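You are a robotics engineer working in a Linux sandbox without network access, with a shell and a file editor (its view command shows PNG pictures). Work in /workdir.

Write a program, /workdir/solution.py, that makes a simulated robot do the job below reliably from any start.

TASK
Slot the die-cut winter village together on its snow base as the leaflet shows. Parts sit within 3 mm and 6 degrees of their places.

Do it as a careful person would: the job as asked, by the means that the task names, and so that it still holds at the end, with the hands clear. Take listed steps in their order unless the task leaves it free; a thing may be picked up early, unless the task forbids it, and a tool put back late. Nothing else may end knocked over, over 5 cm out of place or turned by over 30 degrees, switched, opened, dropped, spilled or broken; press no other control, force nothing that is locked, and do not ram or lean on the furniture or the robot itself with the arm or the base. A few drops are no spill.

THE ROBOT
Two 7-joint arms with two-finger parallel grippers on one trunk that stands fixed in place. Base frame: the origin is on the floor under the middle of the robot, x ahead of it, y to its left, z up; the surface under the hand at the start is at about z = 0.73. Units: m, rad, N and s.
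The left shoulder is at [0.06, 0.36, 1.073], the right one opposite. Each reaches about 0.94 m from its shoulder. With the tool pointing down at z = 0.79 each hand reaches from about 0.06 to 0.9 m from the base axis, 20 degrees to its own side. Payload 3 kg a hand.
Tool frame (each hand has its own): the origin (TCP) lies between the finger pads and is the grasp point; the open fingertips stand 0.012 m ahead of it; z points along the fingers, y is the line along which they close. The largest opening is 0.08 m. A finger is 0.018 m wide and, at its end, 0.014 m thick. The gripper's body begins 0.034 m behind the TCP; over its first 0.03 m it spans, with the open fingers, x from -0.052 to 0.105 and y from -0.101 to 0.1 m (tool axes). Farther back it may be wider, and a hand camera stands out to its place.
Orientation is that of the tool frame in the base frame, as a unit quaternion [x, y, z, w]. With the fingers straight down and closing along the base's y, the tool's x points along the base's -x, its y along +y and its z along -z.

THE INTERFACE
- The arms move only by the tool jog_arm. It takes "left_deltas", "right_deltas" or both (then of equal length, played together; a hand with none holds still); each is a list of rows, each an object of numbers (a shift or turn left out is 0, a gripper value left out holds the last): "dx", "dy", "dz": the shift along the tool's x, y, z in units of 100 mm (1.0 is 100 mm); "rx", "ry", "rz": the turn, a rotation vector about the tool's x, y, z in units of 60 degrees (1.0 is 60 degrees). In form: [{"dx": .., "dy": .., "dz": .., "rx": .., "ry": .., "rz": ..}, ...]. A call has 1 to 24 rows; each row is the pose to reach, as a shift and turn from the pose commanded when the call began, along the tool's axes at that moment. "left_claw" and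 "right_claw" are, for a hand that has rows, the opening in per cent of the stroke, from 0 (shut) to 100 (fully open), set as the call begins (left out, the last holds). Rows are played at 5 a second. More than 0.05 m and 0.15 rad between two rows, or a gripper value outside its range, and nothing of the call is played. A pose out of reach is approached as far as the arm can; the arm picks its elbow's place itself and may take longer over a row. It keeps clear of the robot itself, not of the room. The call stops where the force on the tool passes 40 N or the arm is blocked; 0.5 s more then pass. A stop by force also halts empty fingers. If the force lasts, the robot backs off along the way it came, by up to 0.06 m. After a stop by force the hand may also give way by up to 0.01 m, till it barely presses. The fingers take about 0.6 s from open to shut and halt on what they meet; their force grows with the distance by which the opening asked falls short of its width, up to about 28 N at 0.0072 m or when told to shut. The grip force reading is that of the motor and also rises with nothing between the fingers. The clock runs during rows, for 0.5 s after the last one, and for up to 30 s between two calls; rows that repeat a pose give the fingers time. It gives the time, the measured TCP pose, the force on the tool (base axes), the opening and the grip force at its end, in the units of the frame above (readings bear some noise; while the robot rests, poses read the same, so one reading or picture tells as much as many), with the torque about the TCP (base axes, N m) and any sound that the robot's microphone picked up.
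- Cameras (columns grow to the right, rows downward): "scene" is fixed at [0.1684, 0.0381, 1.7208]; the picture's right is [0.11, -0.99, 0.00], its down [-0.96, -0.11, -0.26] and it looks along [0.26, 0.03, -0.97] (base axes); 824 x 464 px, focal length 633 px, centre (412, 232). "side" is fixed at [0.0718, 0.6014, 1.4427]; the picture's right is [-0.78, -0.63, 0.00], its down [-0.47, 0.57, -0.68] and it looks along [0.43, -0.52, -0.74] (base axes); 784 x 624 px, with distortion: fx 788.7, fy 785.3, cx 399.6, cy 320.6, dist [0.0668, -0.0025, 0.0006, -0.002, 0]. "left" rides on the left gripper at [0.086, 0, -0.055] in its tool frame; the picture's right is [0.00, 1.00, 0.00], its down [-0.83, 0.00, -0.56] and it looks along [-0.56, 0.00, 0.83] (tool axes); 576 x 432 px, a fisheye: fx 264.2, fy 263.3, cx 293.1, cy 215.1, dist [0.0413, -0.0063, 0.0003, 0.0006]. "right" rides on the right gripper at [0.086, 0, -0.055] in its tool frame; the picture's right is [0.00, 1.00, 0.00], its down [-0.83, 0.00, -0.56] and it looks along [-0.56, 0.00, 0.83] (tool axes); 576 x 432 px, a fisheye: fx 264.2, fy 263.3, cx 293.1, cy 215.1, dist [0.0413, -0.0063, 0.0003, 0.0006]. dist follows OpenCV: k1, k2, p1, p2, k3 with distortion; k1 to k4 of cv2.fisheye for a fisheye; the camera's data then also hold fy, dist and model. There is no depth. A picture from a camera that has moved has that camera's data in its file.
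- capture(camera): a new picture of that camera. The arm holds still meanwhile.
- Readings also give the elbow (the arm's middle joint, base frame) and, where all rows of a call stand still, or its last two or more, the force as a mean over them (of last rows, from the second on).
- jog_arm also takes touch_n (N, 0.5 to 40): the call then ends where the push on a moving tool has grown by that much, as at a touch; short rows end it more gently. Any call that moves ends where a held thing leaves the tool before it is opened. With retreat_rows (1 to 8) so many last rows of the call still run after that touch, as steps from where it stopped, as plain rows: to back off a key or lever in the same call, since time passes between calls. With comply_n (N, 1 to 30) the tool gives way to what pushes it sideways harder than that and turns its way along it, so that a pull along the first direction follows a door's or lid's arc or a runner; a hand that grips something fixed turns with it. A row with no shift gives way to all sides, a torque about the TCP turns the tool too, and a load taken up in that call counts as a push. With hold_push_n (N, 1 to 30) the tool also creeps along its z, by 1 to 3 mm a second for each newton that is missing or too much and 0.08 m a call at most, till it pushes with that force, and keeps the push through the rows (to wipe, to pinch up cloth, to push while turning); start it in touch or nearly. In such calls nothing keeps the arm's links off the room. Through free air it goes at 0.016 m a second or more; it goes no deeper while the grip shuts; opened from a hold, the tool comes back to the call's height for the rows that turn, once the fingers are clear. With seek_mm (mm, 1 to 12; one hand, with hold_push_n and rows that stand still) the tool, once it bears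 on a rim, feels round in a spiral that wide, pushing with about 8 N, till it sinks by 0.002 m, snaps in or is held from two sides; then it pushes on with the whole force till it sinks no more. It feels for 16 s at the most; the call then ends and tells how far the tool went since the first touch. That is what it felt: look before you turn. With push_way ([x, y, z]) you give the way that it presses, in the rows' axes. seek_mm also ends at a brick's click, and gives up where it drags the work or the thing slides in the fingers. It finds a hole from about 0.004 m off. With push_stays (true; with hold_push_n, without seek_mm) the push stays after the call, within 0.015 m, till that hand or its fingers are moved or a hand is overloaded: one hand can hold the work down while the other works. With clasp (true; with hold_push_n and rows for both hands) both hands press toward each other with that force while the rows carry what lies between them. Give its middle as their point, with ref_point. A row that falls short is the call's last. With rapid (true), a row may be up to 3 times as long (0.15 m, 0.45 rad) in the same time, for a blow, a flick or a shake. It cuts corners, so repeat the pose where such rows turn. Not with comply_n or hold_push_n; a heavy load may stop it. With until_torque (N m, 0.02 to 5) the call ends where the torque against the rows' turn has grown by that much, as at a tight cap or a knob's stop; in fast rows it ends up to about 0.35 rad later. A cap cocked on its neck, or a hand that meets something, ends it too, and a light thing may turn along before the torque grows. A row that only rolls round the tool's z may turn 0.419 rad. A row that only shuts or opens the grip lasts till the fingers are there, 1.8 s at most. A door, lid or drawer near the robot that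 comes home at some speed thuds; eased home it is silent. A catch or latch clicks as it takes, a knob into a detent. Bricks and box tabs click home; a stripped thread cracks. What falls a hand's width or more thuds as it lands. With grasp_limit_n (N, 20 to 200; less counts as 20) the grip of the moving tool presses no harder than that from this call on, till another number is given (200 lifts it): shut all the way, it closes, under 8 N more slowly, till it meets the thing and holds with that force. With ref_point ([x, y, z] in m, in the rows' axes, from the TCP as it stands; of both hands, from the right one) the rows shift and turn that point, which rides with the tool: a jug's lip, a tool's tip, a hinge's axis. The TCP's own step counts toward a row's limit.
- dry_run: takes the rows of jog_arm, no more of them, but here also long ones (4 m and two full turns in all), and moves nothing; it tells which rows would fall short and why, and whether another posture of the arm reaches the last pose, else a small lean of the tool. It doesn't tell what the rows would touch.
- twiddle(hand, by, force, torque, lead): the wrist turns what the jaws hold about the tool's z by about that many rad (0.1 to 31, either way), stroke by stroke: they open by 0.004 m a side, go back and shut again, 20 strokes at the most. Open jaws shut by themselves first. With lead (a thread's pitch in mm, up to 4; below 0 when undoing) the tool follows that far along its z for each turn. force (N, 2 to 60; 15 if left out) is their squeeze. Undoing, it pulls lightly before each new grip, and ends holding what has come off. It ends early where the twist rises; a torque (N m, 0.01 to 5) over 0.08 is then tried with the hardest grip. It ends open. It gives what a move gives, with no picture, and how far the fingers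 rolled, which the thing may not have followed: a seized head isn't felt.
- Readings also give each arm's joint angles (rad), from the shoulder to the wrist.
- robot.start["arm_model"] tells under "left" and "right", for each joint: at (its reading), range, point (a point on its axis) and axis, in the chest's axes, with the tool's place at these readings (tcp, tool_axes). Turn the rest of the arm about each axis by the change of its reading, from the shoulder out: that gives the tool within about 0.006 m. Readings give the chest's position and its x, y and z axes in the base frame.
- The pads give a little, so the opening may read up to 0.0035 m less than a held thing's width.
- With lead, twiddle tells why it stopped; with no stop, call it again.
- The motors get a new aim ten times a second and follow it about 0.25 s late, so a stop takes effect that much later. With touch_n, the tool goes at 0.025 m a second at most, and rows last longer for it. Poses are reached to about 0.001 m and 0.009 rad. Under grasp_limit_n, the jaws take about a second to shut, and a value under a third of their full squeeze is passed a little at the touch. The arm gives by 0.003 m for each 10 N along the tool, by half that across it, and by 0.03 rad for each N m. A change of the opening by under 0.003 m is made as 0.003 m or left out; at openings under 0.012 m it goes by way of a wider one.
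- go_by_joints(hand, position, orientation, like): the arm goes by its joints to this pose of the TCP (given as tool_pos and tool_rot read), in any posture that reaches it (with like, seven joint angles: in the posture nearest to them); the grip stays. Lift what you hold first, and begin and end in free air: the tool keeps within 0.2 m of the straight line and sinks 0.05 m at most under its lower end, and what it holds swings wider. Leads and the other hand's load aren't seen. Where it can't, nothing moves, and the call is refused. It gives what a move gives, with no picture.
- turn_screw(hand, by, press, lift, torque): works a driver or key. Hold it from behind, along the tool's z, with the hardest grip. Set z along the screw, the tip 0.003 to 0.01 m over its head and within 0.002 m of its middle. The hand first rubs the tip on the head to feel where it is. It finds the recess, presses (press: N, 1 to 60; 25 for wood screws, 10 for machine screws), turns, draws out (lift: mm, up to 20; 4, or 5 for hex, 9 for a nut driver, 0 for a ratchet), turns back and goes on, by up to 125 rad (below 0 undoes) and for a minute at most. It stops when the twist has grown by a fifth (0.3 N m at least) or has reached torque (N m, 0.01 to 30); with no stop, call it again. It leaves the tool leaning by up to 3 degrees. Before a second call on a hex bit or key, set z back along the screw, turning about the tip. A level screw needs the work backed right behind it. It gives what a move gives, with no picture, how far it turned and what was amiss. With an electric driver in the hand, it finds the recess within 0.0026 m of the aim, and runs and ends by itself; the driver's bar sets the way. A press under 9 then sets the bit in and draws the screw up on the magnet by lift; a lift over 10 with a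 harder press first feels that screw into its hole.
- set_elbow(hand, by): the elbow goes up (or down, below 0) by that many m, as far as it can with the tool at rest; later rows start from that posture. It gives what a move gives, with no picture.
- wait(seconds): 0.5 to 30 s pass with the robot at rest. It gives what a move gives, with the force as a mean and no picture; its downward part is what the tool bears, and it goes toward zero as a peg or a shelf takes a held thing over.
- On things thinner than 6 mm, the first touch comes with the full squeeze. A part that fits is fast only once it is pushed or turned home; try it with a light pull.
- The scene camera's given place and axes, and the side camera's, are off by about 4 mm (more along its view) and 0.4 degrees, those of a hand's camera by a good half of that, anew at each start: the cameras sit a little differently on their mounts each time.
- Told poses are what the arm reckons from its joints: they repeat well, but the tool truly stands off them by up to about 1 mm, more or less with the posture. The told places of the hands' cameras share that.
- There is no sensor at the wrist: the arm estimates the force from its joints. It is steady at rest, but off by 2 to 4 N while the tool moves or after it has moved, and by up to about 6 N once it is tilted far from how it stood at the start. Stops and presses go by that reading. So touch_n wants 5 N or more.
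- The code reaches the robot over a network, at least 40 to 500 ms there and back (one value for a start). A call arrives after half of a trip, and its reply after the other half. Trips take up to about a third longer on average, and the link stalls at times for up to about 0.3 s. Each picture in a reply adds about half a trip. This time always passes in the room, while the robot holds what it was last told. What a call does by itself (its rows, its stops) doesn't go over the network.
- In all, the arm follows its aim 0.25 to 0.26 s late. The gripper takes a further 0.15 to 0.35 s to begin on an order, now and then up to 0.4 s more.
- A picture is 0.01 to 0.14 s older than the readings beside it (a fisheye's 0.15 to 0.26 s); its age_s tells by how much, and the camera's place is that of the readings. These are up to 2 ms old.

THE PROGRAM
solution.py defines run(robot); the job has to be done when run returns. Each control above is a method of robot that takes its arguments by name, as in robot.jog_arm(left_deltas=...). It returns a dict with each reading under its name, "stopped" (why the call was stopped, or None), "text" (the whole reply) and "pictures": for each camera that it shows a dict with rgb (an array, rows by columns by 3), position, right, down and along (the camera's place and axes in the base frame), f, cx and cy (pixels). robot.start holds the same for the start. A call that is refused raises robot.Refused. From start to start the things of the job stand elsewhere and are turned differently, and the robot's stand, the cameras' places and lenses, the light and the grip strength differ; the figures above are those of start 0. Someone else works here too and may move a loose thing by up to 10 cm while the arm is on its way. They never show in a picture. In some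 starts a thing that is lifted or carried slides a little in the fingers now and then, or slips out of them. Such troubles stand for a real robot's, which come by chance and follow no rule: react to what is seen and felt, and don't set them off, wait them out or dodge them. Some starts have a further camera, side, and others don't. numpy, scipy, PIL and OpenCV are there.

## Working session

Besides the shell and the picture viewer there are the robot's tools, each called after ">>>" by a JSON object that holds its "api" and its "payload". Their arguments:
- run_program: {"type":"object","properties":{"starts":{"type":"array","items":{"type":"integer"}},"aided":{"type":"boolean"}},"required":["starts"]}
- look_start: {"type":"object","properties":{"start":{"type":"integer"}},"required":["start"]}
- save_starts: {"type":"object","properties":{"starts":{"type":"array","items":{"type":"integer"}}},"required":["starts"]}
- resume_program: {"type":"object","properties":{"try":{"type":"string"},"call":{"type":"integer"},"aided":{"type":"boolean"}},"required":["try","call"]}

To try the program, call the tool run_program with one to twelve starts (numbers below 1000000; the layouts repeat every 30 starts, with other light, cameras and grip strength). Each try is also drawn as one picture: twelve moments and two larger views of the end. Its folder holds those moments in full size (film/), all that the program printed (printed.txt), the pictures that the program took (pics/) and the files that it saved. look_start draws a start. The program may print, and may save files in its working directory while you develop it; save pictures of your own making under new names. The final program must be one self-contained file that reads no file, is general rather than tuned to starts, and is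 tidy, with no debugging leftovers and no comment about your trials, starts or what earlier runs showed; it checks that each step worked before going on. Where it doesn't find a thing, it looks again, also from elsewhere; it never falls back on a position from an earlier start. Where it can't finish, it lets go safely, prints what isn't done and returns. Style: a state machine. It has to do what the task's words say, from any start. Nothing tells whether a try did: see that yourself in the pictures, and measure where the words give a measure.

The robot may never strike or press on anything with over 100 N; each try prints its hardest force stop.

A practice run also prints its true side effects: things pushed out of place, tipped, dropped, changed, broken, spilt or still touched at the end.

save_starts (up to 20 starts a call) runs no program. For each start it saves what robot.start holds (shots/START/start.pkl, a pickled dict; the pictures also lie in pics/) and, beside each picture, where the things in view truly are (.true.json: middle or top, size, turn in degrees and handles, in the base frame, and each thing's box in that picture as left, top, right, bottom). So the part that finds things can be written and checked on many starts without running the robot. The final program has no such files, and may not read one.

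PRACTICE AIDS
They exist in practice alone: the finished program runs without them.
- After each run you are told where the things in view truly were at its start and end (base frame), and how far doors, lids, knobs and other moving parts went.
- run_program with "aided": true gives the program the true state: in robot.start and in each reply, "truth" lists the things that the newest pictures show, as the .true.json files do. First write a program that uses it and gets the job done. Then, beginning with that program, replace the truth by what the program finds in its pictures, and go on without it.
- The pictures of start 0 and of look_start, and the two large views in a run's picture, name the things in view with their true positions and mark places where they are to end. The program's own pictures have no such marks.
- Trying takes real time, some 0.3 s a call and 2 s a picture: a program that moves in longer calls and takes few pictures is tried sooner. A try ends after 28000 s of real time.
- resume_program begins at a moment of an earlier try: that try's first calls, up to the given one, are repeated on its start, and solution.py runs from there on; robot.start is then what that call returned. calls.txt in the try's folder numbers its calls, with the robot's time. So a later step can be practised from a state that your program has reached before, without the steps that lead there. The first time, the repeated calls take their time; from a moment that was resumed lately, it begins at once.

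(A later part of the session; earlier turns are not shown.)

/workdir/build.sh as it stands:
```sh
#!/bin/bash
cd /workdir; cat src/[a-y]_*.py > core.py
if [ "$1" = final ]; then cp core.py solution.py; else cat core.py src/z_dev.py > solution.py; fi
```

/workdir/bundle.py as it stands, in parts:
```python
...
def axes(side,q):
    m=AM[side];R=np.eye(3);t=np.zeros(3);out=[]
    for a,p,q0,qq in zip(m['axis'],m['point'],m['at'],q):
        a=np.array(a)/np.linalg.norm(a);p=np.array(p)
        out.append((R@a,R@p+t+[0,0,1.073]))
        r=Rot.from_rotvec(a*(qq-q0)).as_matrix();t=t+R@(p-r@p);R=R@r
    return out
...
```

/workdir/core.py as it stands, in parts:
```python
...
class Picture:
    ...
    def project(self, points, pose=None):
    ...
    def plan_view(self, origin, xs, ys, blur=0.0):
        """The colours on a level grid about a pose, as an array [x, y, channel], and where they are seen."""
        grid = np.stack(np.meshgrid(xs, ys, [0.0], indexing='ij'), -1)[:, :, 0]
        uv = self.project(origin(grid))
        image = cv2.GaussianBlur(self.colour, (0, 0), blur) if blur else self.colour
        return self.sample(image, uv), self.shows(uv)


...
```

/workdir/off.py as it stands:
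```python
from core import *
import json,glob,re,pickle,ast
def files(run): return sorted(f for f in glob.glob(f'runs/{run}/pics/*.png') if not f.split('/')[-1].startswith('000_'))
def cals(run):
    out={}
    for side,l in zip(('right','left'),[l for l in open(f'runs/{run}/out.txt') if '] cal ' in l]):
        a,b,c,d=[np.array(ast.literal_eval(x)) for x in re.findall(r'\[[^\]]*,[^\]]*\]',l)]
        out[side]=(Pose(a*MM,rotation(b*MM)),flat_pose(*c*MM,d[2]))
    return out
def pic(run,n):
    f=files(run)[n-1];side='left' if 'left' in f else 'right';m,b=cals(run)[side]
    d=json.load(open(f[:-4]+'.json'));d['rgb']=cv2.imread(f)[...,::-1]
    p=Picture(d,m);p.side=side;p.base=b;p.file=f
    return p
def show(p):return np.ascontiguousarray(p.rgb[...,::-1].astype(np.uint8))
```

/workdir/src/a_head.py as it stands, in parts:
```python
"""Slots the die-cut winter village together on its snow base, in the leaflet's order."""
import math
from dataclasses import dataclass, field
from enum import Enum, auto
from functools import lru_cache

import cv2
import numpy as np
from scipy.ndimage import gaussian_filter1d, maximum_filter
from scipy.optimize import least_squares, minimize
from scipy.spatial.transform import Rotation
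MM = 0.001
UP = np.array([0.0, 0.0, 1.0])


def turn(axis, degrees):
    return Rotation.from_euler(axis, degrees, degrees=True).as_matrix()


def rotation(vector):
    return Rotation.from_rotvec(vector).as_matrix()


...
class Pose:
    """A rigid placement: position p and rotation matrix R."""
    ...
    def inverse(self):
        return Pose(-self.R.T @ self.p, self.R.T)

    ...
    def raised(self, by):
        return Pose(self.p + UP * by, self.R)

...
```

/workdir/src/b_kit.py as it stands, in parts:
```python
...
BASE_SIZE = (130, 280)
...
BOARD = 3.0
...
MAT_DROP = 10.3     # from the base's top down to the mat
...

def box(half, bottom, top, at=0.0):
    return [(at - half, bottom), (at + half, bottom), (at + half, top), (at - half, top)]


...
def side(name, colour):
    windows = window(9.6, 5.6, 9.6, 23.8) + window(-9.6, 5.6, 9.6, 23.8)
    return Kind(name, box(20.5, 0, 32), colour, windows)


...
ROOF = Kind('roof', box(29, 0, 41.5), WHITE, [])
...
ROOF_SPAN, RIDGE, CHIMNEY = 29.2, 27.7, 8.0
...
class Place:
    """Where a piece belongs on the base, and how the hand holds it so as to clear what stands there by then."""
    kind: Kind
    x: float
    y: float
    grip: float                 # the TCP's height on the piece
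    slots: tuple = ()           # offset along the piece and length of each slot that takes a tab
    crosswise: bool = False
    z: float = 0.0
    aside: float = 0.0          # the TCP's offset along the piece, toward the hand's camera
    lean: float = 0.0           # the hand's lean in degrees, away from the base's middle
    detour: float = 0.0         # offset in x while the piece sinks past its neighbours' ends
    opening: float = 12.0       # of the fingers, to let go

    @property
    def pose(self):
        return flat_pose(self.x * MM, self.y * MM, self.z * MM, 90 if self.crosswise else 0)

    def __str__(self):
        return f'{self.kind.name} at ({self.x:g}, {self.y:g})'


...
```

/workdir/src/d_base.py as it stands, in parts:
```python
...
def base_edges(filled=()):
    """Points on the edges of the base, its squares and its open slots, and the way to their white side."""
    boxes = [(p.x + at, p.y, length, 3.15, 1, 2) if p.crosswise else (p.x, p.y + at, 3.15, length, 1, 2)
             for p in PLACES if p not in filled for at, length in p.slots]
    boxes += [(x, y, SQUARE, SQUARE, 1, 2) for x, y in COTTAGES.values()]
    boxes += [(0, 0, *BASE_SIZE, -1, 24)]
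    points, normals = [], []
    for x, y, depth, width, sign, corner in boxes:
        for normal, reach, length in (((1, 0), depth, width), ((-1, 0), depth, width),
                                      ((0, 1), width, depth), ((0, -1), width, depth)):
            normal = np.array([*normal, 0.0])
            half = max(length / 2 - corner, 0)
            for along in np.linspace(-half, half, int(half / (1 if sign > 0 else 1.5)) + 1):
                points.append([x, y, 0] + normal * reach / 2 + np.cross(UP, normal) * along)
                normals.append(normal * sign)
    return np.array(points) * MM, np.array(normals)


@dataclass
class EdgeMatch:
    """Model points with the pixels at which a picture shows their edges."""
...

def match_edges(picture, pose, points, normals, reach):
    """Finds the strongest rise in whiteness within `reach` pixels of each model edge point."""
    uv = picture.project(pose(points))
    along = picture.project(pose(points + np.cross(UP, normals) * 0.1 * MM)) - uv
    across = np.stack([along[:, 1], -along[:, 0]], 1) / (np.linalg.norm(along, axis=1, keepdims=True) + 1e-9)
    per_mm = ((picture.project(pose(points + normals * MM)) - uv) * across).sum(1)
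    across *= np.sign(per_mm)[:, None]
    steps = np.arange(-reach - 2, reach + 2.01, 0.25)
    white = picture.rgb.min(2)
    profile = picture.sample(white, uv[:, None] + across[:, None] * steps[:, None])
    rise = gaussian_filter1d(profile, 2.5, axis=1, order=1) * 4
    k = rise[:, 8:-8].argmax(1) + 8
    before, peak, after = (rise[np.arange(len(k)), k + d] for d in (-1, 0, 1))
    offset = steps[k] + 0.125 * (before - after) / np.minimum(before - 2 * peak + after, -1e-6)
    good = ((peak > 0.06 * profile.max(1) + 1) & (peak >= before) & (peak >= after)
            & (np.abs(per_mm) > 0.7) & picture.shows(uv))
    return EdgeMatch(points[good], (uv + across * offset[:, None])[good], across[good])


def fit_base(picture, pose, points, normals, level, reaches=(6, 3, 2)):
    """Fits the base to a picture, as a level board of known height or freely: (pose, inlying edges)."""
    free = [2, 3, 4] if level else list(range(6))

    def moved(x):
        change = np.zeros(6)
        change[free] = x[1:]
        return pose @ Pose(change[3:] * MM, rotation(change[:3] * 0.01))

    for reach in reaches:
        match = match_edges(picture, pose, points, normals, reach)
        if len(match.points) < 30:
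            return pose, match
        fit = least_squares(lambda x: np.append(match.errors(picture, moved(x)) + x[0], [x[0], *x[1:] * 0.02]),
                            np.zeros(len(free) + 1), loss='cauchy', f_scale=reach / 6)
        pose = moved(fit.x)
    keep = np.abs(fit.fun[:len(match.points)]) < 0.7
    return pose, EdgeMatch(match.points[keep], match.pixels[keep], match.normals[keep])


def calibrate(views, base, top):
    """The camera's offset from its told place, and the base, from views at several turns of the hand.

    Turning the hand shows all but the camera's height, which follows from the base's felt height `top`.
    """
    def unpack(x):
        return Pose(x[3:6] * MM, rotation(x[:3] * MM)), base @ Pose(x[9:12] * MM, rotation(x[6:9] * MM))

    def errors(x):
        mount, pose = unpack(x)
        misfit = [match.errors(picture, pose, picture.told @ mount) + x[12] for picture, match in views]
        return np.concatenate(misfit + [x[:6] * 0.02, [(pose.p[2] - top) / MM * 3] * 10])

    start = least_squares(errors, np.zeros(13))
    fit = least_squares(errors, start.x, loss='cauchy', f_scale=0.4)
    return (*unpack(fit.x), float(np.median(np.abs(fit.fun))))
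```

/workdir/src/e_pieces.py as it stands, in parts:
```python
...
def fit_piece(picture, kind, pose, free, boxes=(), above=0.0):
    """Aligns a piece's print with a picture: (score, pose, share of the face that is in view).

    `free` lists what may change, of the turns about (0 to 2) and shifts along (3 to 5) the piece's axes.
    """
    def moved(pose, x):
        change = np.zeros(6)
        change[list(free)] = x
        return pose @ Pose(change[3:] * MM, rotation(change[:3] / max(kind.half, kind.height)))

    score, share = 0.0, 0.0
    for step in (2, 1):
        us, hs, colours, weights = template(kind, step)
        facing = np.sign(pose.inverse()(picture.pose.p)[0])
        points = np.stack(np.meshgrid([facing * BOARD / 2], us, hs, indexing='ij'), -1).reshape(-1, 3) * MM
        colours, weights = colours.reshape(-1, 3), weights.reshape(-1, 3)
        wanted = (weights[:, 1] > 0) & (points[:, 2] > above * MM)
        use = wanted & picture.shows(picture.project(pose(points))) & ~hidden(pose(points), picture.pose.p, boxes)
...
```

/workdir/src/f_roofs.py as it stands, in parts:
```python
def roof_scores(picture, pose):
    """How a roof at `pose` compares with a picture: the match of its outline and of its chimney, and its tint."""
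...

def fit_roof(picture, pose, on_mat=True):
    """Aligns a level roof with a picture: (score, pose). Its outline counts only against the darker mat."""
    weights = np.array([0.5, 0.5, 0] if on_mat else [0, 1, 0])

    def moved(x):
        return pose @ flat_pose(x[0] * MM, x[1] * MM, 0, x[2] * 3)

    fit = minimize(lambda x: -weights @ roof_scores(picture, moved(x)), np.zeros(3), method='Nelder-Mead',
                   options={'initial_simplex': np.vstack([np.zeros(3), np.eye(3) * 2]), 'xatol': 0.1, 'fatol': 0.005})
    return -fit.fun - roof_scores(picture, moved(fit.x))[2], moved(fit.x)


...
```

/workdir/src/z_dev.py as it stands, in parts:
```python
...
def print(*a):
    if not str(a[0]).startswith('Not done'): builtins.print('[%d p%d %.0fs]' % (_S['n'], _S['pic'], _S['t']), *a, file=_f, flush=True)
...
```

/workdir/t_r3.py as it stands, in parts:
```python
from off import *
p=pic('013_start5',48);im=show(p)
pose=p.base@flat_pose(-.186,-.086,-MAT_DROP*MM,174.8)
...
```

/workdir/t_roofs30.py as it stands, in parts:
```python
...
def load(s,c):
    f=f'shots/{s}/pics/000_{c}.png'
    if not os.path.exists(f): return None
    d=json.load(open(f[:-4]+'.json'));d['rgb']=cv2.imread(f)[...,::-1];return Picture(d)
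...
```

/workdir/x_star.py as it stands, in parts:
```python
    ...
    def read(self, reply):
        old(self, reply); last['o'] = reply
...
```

```bash
cd /workdir; python - <<'E'
p='src/d_base.py'; s=open(p).read()
s=s.replace('''    """Points on the edges of the base, its squares and its open slots, and the way to their white side."""''',
'''    """The edges of the base, its squares and its open slots, as `match_edges` takes them."""''')
a=s.index("    points, normals = [], []"); b=s.index("@dataclass\nclass EdgeMatch")
s=s[:a]+'''    edges = []
    for x, y, depth, width, sign, corner in boxes:
        for normal, reach, length in (((1, 0), depth, width), ((-1, 0), depth, width),
                                      ((0, 1), width, depth), ((0, -1), width, depth)):
            normal = np.array([*normal, 0.0])
            edges += edge([x, y, 0] + normal * reach / 2, np.cross(UP, normal) * length / 2, normal * sign, corner)
    return np.array(edges)


def edge(middle, half, white, corner, pitch=2.2):
    """Samples of a straight edge short of its corners: each a point, the edge's way and the way to its white side."""
    length = np.linalg.norm(half)
    reach = max(length - corner, 0)
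    return [np.array([middle + half / length * along, half / length, white / np.linalg.norm(white)]) * MM
            for along in np.linspace(-reach, reach, int(2 * reach / pitch) + 1)]


'''+s[b:]
s=s.replace('''def match_edges(picture, pose, points, normals, reach):
    """Finds the strongest rise in whiteness within `reach` pixels of each model edge point."""
    uv = picture.project(pose(points))
    along = picture.project(pose(points + np.cross(UP, normals) * 0.1 * MM)) - uv
''','''def match_edges(picture, pose, edges, reach):
    """Finds the strongest rise in whiteness within `reach` pixels of each sample of an edge."""
    points, ways, whites = edges.transpose(1, 0, 2)
    uv = picture.project(pose(points))
    along = picture.project(pose(points + ways)) - uv
''')
s=s.replace("picture.project(pose(points + normals * MM))","picture.project(pose(points + whites))").replace("(np.abs(per_mm) > 0.7)","(np.abs(per_mm) > 0.4)")
a=s.index("def fit_base"); b=s.index("def calibrate")
s=s[:a]+'''def fit_edges(views, pose, free, reaches):
    """Fits a thing to pairs of a picture and the edges in its view: (pose, the edges found in each picture)."""
    for reach in reaches:
        matches = [match_edges(picture, pose, edges, reach) for picture, edges in views]

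        def errors(x):
            moved = pose.changed(free, x[1:], 100)
            return [match.errors(picture, moved) + x[0] for (picture, _), match in zip(views, matches)]

        fit = least_squares(lambda x: np.concatenate([*errors(x), x[:1], x[1:] * 0.02]), np.zeros(len(free) + 1),
                            loss='cauchy', f_scale=reach / 6)
        inliers = [np.abs(error) < 0.7 for error in errors(fit.x)]
        pose = pose.changed(free, fit.x[1:], 100)
    return pose, [EdgeMatch(m.points[keep], m.pixels[keep], m.normals[keep]) for m, keep in zip(matches, inliers)]


'''+s[b:]
open(p,'w').write(s)

p='src/a_head.py'; s=open(p).read()
s=s.replace('''    @property
    def yaw(self):''','''    def changed(self, free, amounts, lever):
        """Turned about (0 to 2) and shifted along (3 to 5) the listed own axes, by millimetres at the lever's end."""
        change = np.zeros(6)
        change[list(free)] = amounts
        return self @ Pose(change[3:] * MM, rotation(change[:3] / lever))

    @property
    def yaw(self):''')
s=s.replace("from scipy.optimize import least_squares, minimize","from scipy.optimize import least_squares")
s=s.replace("UP = np.array([0.0, 0.0, 1.0])\n","UP = np.array([0.0, 0.0, 1.0])\nLEVEL, ANY = (2, 3, 4), (0, 1, 2, 3, 4, 5)      # freedoms of a pose, see Pose.changed\n")
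open(p,'w').write(s)

p='src/e_pieces.py'; s=open(p).read()
s=s.replace('''    """Aligns a piece's print with a picture: (score, pose, share of the face that is in view).

    `free` lists what may change, of the turns about (0 to 2) and shifts along (3 to 5) the piece's axes.
    """
    def moved(pose, x):
        change = np.zeros(6)
        change[list(free)] = x
        return pose @ Pose(change[3:] * MM, rotation(change[:3] / max(kind.half, kind.height)))
''','''    """Aligns a piece's print with a picture: (score, pose, share of the face that is in view)."""
    def moved(pose, x):
        return pose.changed(free, x, max(kind.half, kind.height))
''')
open(p,'w').write(s)

p='src/f_roofs.py'; s=open(p).read()
a=s.index('def fit_roof')
s=s[:a]+'''def roof_edges(picture, pose, panels):
    """The chimney's outline as a picture shows it and, if wanted, the rim of the roof's panels."""
    middle = UP * (RIDGE + ROOF.height) / 2
    halves = np.diag([BOARD / 2, CHIMNEY, (ROOF.height - RIDGE) / 2])
    eye = pose.inverse()(picture.pose.p) / MM - middle
    edges = []
    for k, first, second in itertools.product(range(3), (-1, 1), (-1, 1)):
        a, b = halves[k - 1] * first, halves[k - 2] * second
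        if ((eye - a) @ a > 0) != ((eye - b) @ b > 0):
            edges += edge(middle + a + b, halves[k], a / np.linalg.norm(a) + b / np.linalg.norm(b), 1, pitch=0.8)
    for x in (-ROOF_SPAN, ROOF_SPAN) if panels else ():
        eave, slope, ridge = np.array([x, 0, 1]), np.array([-x, 0, RIDGE - 1]), np.array([0, ROOF.half, 0])
        edges += edge(eave, ridge, slope, 2)
        edges += edge(eave + slope / 2 + ridge, slope / 2, -ridge, 2) + edge(eave + slope / 2 - ridge, slope / 2, ridge, 2)
    return np.array(edges)


def fit_roof(pictures, pose, seated=False):
    """Aligns a roof with pictures: (score, pose). On the white base only its chimney stands out."""
    for reaches in ((6, 4), (3, 2)):
        views = [(picture, roof_edges(picture, pose, not seated)) for picture in pictures]
        pose, _ = fit_edges(views, pose, LEVEL if seated else ANY, reaches)
    outline, hue, tint = roof_scores(pictures[-1], pose)
    return (hue if seated else (outline + hue) / 2) - tint, pose


def search_roofs(picture, base, near=None):
    """Roofs that stand on the mat or tilt over its edge, found by their chimneys: a list of (score, kind, pose)."""
    step, middle = 1.5 * MM, (RIDGE + ROOF.height) / 2 * MM
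    level = base.raised(middle - MAT_DROP * MM)
    xs, ys = np.arange(-0.42, 0.11, step), np.arange(-0.55, 0.55, step)
    view, seen = picture.plan_view(level, xs, ys)
    view = cv2.GaussianBlur(view, (0, 0), 1.5) - cv2.GaussianBlur(view, (0, 0), 6)
    reddish = np.minimum(view[..., 1] * 1.5, -view[..., 0]) * seen
    peaks = np.argwhere((reddish > 0.06) & (reddish == maximum_filter(reddish, 15)))
    spots = [level([xs[i], ys[j], 0]) for i, j in sorted(peaks, key=lambda peak: -reddish[tuple(peak)])]
    spots = [spot for spot in spots if not on_base(base.inverse()(spot))
             and (near is None or np.linalg.norm((spot - near)[:2]) < 0.04)]
    tilts = [(np.eye(3), 0), (turn('y', -14), 7), (turn('x', -14), 7), (turn('x', 14), 7)]
    found = []
    for spot in spots[:20]:
        ray = (spot - picture.pose.p) / (picture.pose.p[2] - spot[2])
        guesses = []
        for tilt, sunk in tilts:
            poses = [Pose(spot + ray * sunk * MM, base.R @ tilt @ turn('z', yaw)) @ Pose(-UP * middle)
                     for yaw in range(0, 180, 15)]
            guesses.append(max(((sum(roof_scores(picture, pose)[:2]), pose) for pose in poses), key=first))
            if guesses[0][0] < 0.7:
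                break
        fits = [fit_roof([picture], pose) for score, pose in sorted(guesses, key=first)[-2:] if score > 0.9]
        if fits:
            score, pose = max(fits, key=first)
            found.append((score, ROOF, pose))
    return found

'''
open(p,'w').write(s)
p='src/a_head.py'; s=open(p).read()
s=s.replace("import math\n","import itertools\nimport math\n").replace("from functools import lru_cache\n","from functools import lru_cache\nfrom operator import itemgetter\n")
s=s.replace("\n\ndef turn(","first = itemgetter(0)\n\n\ndef turn(",1).replace("Pose.changed\nfirst","Pose.changed\nfirst")
open(p,'w').write(s)
p='src/f_roofs.py'; s=open(p).read()
s=s.replace("for k, first, second in","for k, one, other in").replace("halves[k - 1] * first, halves[k - 2] * second","halves[k - 1] * one, halves[k - 2] * other")
open(p,'w').write(s)
p='src/b_kit.py'; s=open(p).read()
s=s.replace('''def box(half''','''def on_base(point):
    """Whether a point in the base's frame lies over the base or its corner blocks."""
    return bool((np.abs(point[:2]) < (np.array(BASE_SIZE) / 2 + 20) * MM).all())


def box(half''',1)
open(p,'w').write(s)
E
sed -n 8,22p src/a_head.py; ./build.sh
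cat > t_r4.py <<'E'
from off import *
import time,sys
def draw(im,p,pose,c,o,k=3):
    for a,b in [((-29.2,-29,1),(-29.2,29,1)),((29.2,-29,1),(29.2,29,1)),((0,-29,27.7),(0,29,27.7)),((0,-8,41.5),(0,8,41.5))]:
        u=p.project(pose(np.array([a,b])*MM));cv2.line(im,tuple(((u[0]-o+.5)*k).astype(int)),tuple(((u[1]-o+.5)*k).astype(int)),c,1)
tiles=[]
for run,ns in (('013_start5',[45,48,11,12,13,14]),('013_start4',[45,48,11,12,13,14]),('010_start2',[11,12,13,14])):
    for n in ns:
        p=pic(run,n);t=time.time();F=search_roofs(p,p.base);t=time.time()-t
        out=[]
        for s,k,q in F:
            r=p.base.inverse()@q
            if s>.5: out.append(f'{s:.2f} {np.round(r.p*1000,1).tolist()} yaw{r.yaw%180:.0f} up{np.round(np.degrees(r.R[:2,2])).tolist()}')
            if s>.6:
                o=np.clip(p.project(q([0,0,.02])).astype(int)-50,0,(476,332));im=cv2.resize(show(p)[o[1]:o[1]+100,o[0]:o[0]+100],None,fx=2,fy=2);draw(im,p,q,(0,0,255),o,2);cv2.putText(im,f'{n} {s:.2f}',(2,14),0,.5,(0,255,255),1);tiles.append(im)
        print(run,n,round(t,1),out)
while len(tiles)%7: tiles.append(tiles[0]*0)
cv2.imwrite('v/a.png',np.vstack([np.hstack(tiles[k:k+7]) for k in range(0,len(tiles),7)]))
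E
python t_r4.py
```

```text
import cv2
import numpy as np
from scipy.ndimage import gaussian_filter1d, maximum_filter
from scipy.optimize import least_squares
from scipy.spatial.transform import Rotation

MM = 0.001
UP = np.array([0.0, 0.0, 1.0])
LEVEL, ANY = (2, 3, 4), (0, 1, 2, 3, 4, 5)      # freedoms of a pose, see Pose.changed
first = itemgetter(0)


def turn(axis, degrees):
    return Rotation.from_euler(axis, degrees, degrees=True).as_matrix()
013_start5 45 2.6 ['0.78 [-146.8, 100.0, -9.6] yaw104 up[-1.0, -0.0]', '0.60 [-75.5, -139.3, -45.8] yaw157 up[25.0, 8.0]', '0.52 [-83.7, 127.5, -33.6] yaw19 up[20.0, -7.0]']
013_start5 48 2.7 ['0.88 [-188.4, -103.3, -17.8] yaw0 up[-17.0, -0.0]', '0.52 [-363.6, 296.9, -9.9] yaw68 up[-13.0, 12.0]']
013_start5 11 3.2 ['0.84 [-148.0, 98.7, -12.4] yaw102 up[1.0, -1.0]', '0.52 [-119.8, 275.8, -50.9] yaw12 up[-30.0, 10.0]', '0.50 [70.4, -281.5, -20.0] yaw41 up[3.0, -38.0]', '0.54 [-107.6, -2.7, 54.9] yaw24 up[-24.0, -47.0]']
013_start5 12 2.7 ['0.58 [-187.4, 317.5, -104.2] yaw31 up[-51.0, -7.0]', '0.61 [-50.2, 245.7, -20.8] yaw6 up[-12.0, -10.0]', '0.84 [-145.2, 101.6, -8.2] yaw104 up[0.0, 1.0]', '0.80 [-216.2, -131.8, -33.1] yaw179 up[4.0, -2.0]']
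013_start5 13 2.8 ['0.85 [-188.7, -102.0, -19.1] yaw179 up[-17.0, -1.0]', '0.59 [64.3, -332.9, -11.2] yaw28 up[-4.0, 13.0]', '0.57 [-121.8, -338.6, -51.0] yaw175 up[-31.0, -5.0]']
013_start5 14 2.3 ['0.65 [-164.4, -343.0, -70.4] yaw174 up[-11.0, -1.0]', '0.82 [-155.2, 106.1, -12.3] yaw114 up[5.0, 1.0]', '0.83 [-155.4, 106.0, -12.2] yaw115 up[6.0, 1.0]', '0.79 [-195.2, -95.8, -24.5] yaw178 up[-18.0, -1.0]', '0.56 [-38.2, 114.6, 18.4] yaw170 up[1.0, -16.0]']
013_start4 45 2.4 ['0.68 [-192.5, 268.3, -11.1] yaw74 up[-0.0, 0.0]']
013_start4 48 2.8 ['0.76 [-193.8, -222.0, -10.8] yaw65 up[-0.0, 0.0]', '0.59 [-72.1, -136.7, -41.2] yaw23 up[11.0, -13.0]']
013_start4 11 2.8 ['0.82 [-192.0, 269.1, -9.2] yaw74 up[1.0, 0.0]', '0.77 [-179.9, -141.8, 20.0] yaw45 up[-3.0, -19.0]']
013_start4 12 3.4 ['0.53 [-104.9, 321.8, -12.3] yaw49 up[-44.0, -6.0]', '0.57 [-51.5, 251.2, -13.2] yaw9 up[-2.0, -13.0]', '0.54 [-207.8, 266.7, -21.9] yaw71 up[2.0, -2.0]']
013_start4 13 2.6 ['0.79 [-192.7, -222.5, -9.2] yaw65 up[0.0, -0.0]', '0.57 [61.6, -335.5, -6.8] yaw31 up[-1.0, 16.0]', '0.67 [-192.2, 269.2, -11.1] yaw62 up[1.0, 6.0]']
013_start4 14 2.3 ['0.62 [-168.5, -345.2, -77.7] yaw175 up[-13.0, 1.0]', '0.72 [-195.4, -221.3, -10.7] yaw65 up[1.0, -0.0]']
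010_start2 11 3.2 ['0.93 [-200.0, 262.8, -20.0] yaw29 up[-24.0, -14.0]']
010_start2 12 3.0 ['0.61 [-140.7, 321.5, -40.3] yaw38 up[-2.0, -5.0]', '0.55 [-42.7, 251.2, 1.5] yaw2 up[-2.0, -0.0]', '0.91 [-202.5, 262.7, -18.8] yaw24 up[-16.0, -11.0]', '0.88 [-181.9, -55.7, -8.4] yaw52 up[-7.0, -0.0]', '0.88 [-181.9, -55.7, -8.4] yaw52 up[-7.0, -0.0]', '0.54 [51.7, 180.5, -12.3] yaw117 up[5.0, -54.0]']
010_start2 13 2.5 []
010_start2 14 2.1 ['0.55 [-114.6, -342.7, -18.8] yaw4 up[-30.0, 5.0]', '0.60 [-24.7, 16.3, 52.4] yaw25 up[14.0, 2.0]']
```

View /workdir/v/a.png

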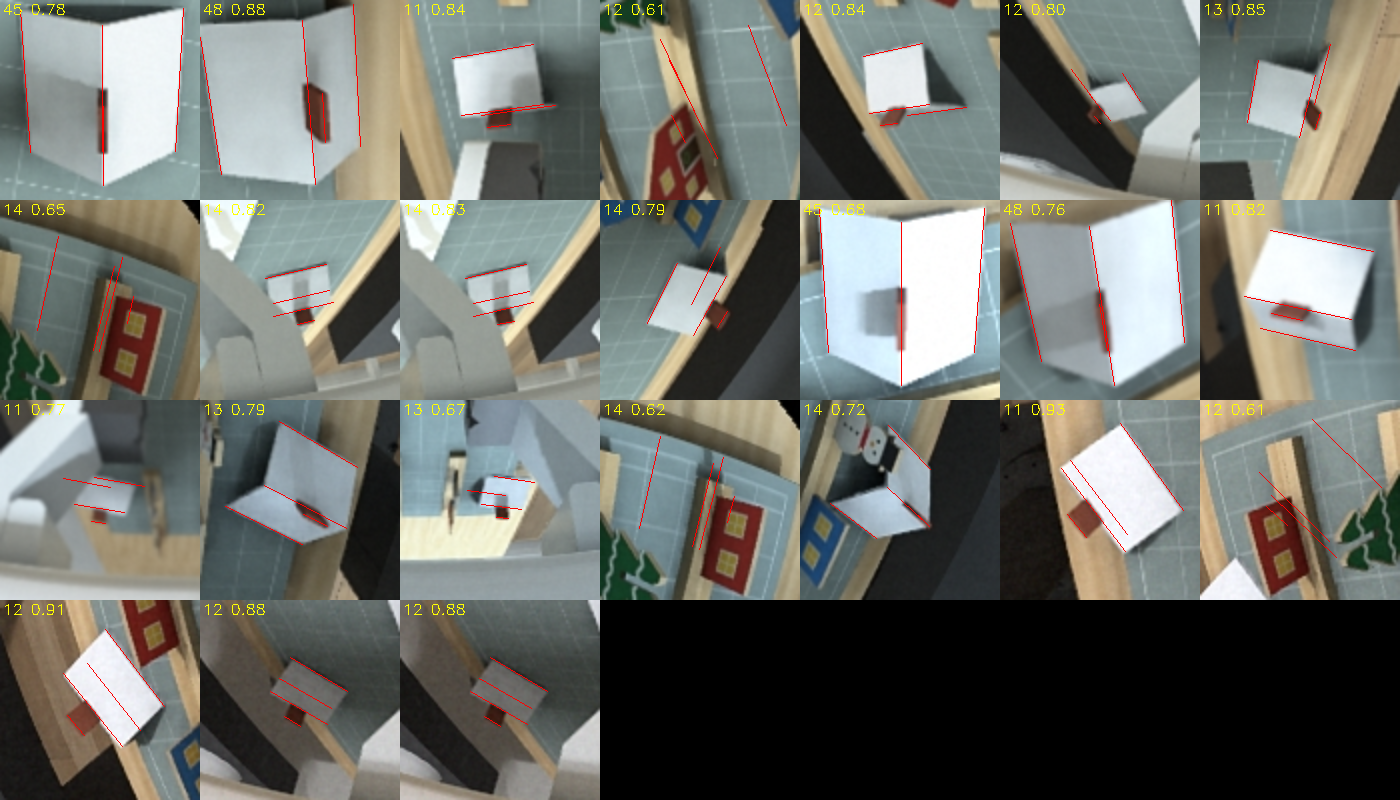

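```bash
cd /workdir; python - <<'E'
import pickle
for r in ('013_start4','013_start5'):
    L=pickle.load(open(f'runs/{r}/log.pkl','rb'));prev=None
    for n,name,kw,o in L:
        t=o.get('truth') or []
        t=t['things'] if isinstance(t,dict) else t
        b=[(x['centre'],x['tilt']) for x in t if 'backdrop' in x['name']]
        if b and b!=prev: print(r,n,name,b);prev=b
E
grep -E "^\[(9[0-9]|1[0-4][0-9]|19[0-9]|2[0-4][0-9]) " runs/013_start4/out.txt | grep -E "locate|: in|track" | cut -c1-70
```

```text
013_start4 1 go_by_joints [([0.56, 0.267, 0.798], 0)]
013_start4 58 jog_arm [([0.56, 0.267, 0.81], 0)]
013_start4 59 jog_arm [([0.538, 0.005, 0.888], 0)]
013_start4 60 jog_arm [([0.539, 0.005, 0.818], 0)]
013_start4 62 jog_arm [([0.538, 0.005, 0.814], 0)]
013_start4 64 jog_arm [([0.538, 0.004, 0.814], 0)]
013_start4 65 jog_arm [([0.538, 0.005, 0.814], 0)]
013_start4 67 jog_arm [([0.538, 0.005, 0.812], 0)]
013_start4 68 jog_arm [([0.538, 0.005, 0.8], 0)]
013_start4 69 jog_arm [([0.54, 0.005, 0.8], 3)]
013_start4 70 jog_arm [([0.541, 0.005, 0.8], 4)]
013_start4 166 jog_arm [([0.54, 0.005, 0.8], 4)]
013_start4 214 jog_arm [([0.541, 0.005, 0.8], 4)]
013_start5 1 go_by_joints [([0.56, 0.367, 0.798], 0)]
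013_start5 57 jog_arm [([0.56, 0.367, 0.81], 0)]
013_start5 58 jog_arm [([0.538, 0.104, 0.888], 0)]
013_start5 59 jog_arm [([0.539, 0.105, 0.818], 0)]
013_start5 61 jog_arm [([0.539, 0.105, 0.814], 0)]
013_start5 63 jog_arm [([0.538, 0.104, 0.814], 0)]
013_start5 65 jog_arm [([0.539, 0.105, 0.814], 0)]
013_start5 66 jog_arm [([0.539, 0.105, 0.812], 0)]
013_start5 67 jog_arm [([0.539, 0.104, 0.8], 0)]
013_start5 68 jog_arm [([0.538, 0.104, 0.8], 0)]
013_start5 116 jog_arm [([0.539, 0.105, 0.8], 0)]
013_start5 161 jog_arm [([0.539, 0.104, 0.8], 0)]
013_start5 187 jog_arm [([0.539, 0.105, 0.8], 0)]
013_start5 194 jog_arm [([0.538, 0.105, 0.8], 0)]
013_start5 217 jog_arm [([0.54, 0.105, 0.8], 4)]
013_start5 264 jog_arm [([0.541, 0.105, 0.8], 4)]
013_start5 271 jog_arm [([0.541, 0.104, 0.8], 4)]
[92 p20 167s] snowman at (-38, -106): in
[97 p21 175s] locate red side at (4, 70.5) left GRASP (0.88, 1.0) move
[106 p22 192s]   track True [0.45, 0.29] 0.02 (396, 427)
[122 p23 214s] red side at (4, 70.5): in
[127 p24 224s] locate red side at (4, 25.5) right GRASP (0.93, 1.0) mo
[137 p25 243s]   track True [-0.93, 0.51] 0.21 (426, 436)
[145 p26 256s] red side at (4, 25.5): in
[149 p27 262s] locate blue side at (4, -70.5) right GRASP (0.94, 1.0) 
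[193 p32 336s] blue side at (4, -25.5): in
[197 p33 343s] locate red gable at (26.5, 48) left GRASP (0.91, 1.0) m
[207 p34 359s]   track True [0.46, -0.9] -0.04 (180, 182)
[217 p35 375s] red gable at (26.5, 48): in
[222 p36 383s] locate blue gable at (26.5, -48) right GRASP (0.94, 1.0
[231 p37 398s]   track True [0.06, -0.54] -0.29 (162, 168)
[240 p38 413s] blue gable at (26.5, -48): in
[244 p39 420s] locate red gable at (-18.5, 48) right GRASP (0.94, 1.0)
```

```bash
cd /workdir; grep -h -E "ELBOW|TEXT|STOP|REFUSED|swing" runs/013_start[45]/out.txt | cut -c1-200 | head -20; python - <<'E'
import pickle,numpy as np
for r,by in (('013_start4',.005),('013_start5',.105)):
    L=pickle.load(open(f'runs/{r}/log.pkl','rb'))
    e=[(round(o['right_elbow'][1]-by,3),n,o['right_tool_pos']) for n,name,kw,o in L if 'right_elbow' in o]
    print(sorted(e)[:4], max(o['left_elbow'][1]-by for n,name,kw,o in L if 'left_elbow' in o))
E
```

```text
[(-0.384, 498, [0.4, -0.2592, 0.9676]), (-0.384, 501, [0.3999, -0.2591, 0.9676]), (-0.384, 587, [0.3999, -0.2592, 0.9678]), (-0.384, 590, [0.4002, -0.2592, 0.9681])] 0.372
[(-0.474, 326, [0.3998, -0.1603, 0.9682]), (-0.474, 370, [0.4002, -0.1601, 0.9679]), (-0.473, 329, [0.4001, -0.1601, 0.968]), (-0.473, 348, [0.3999, -0.1594, 0.968])] 0.2841
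```

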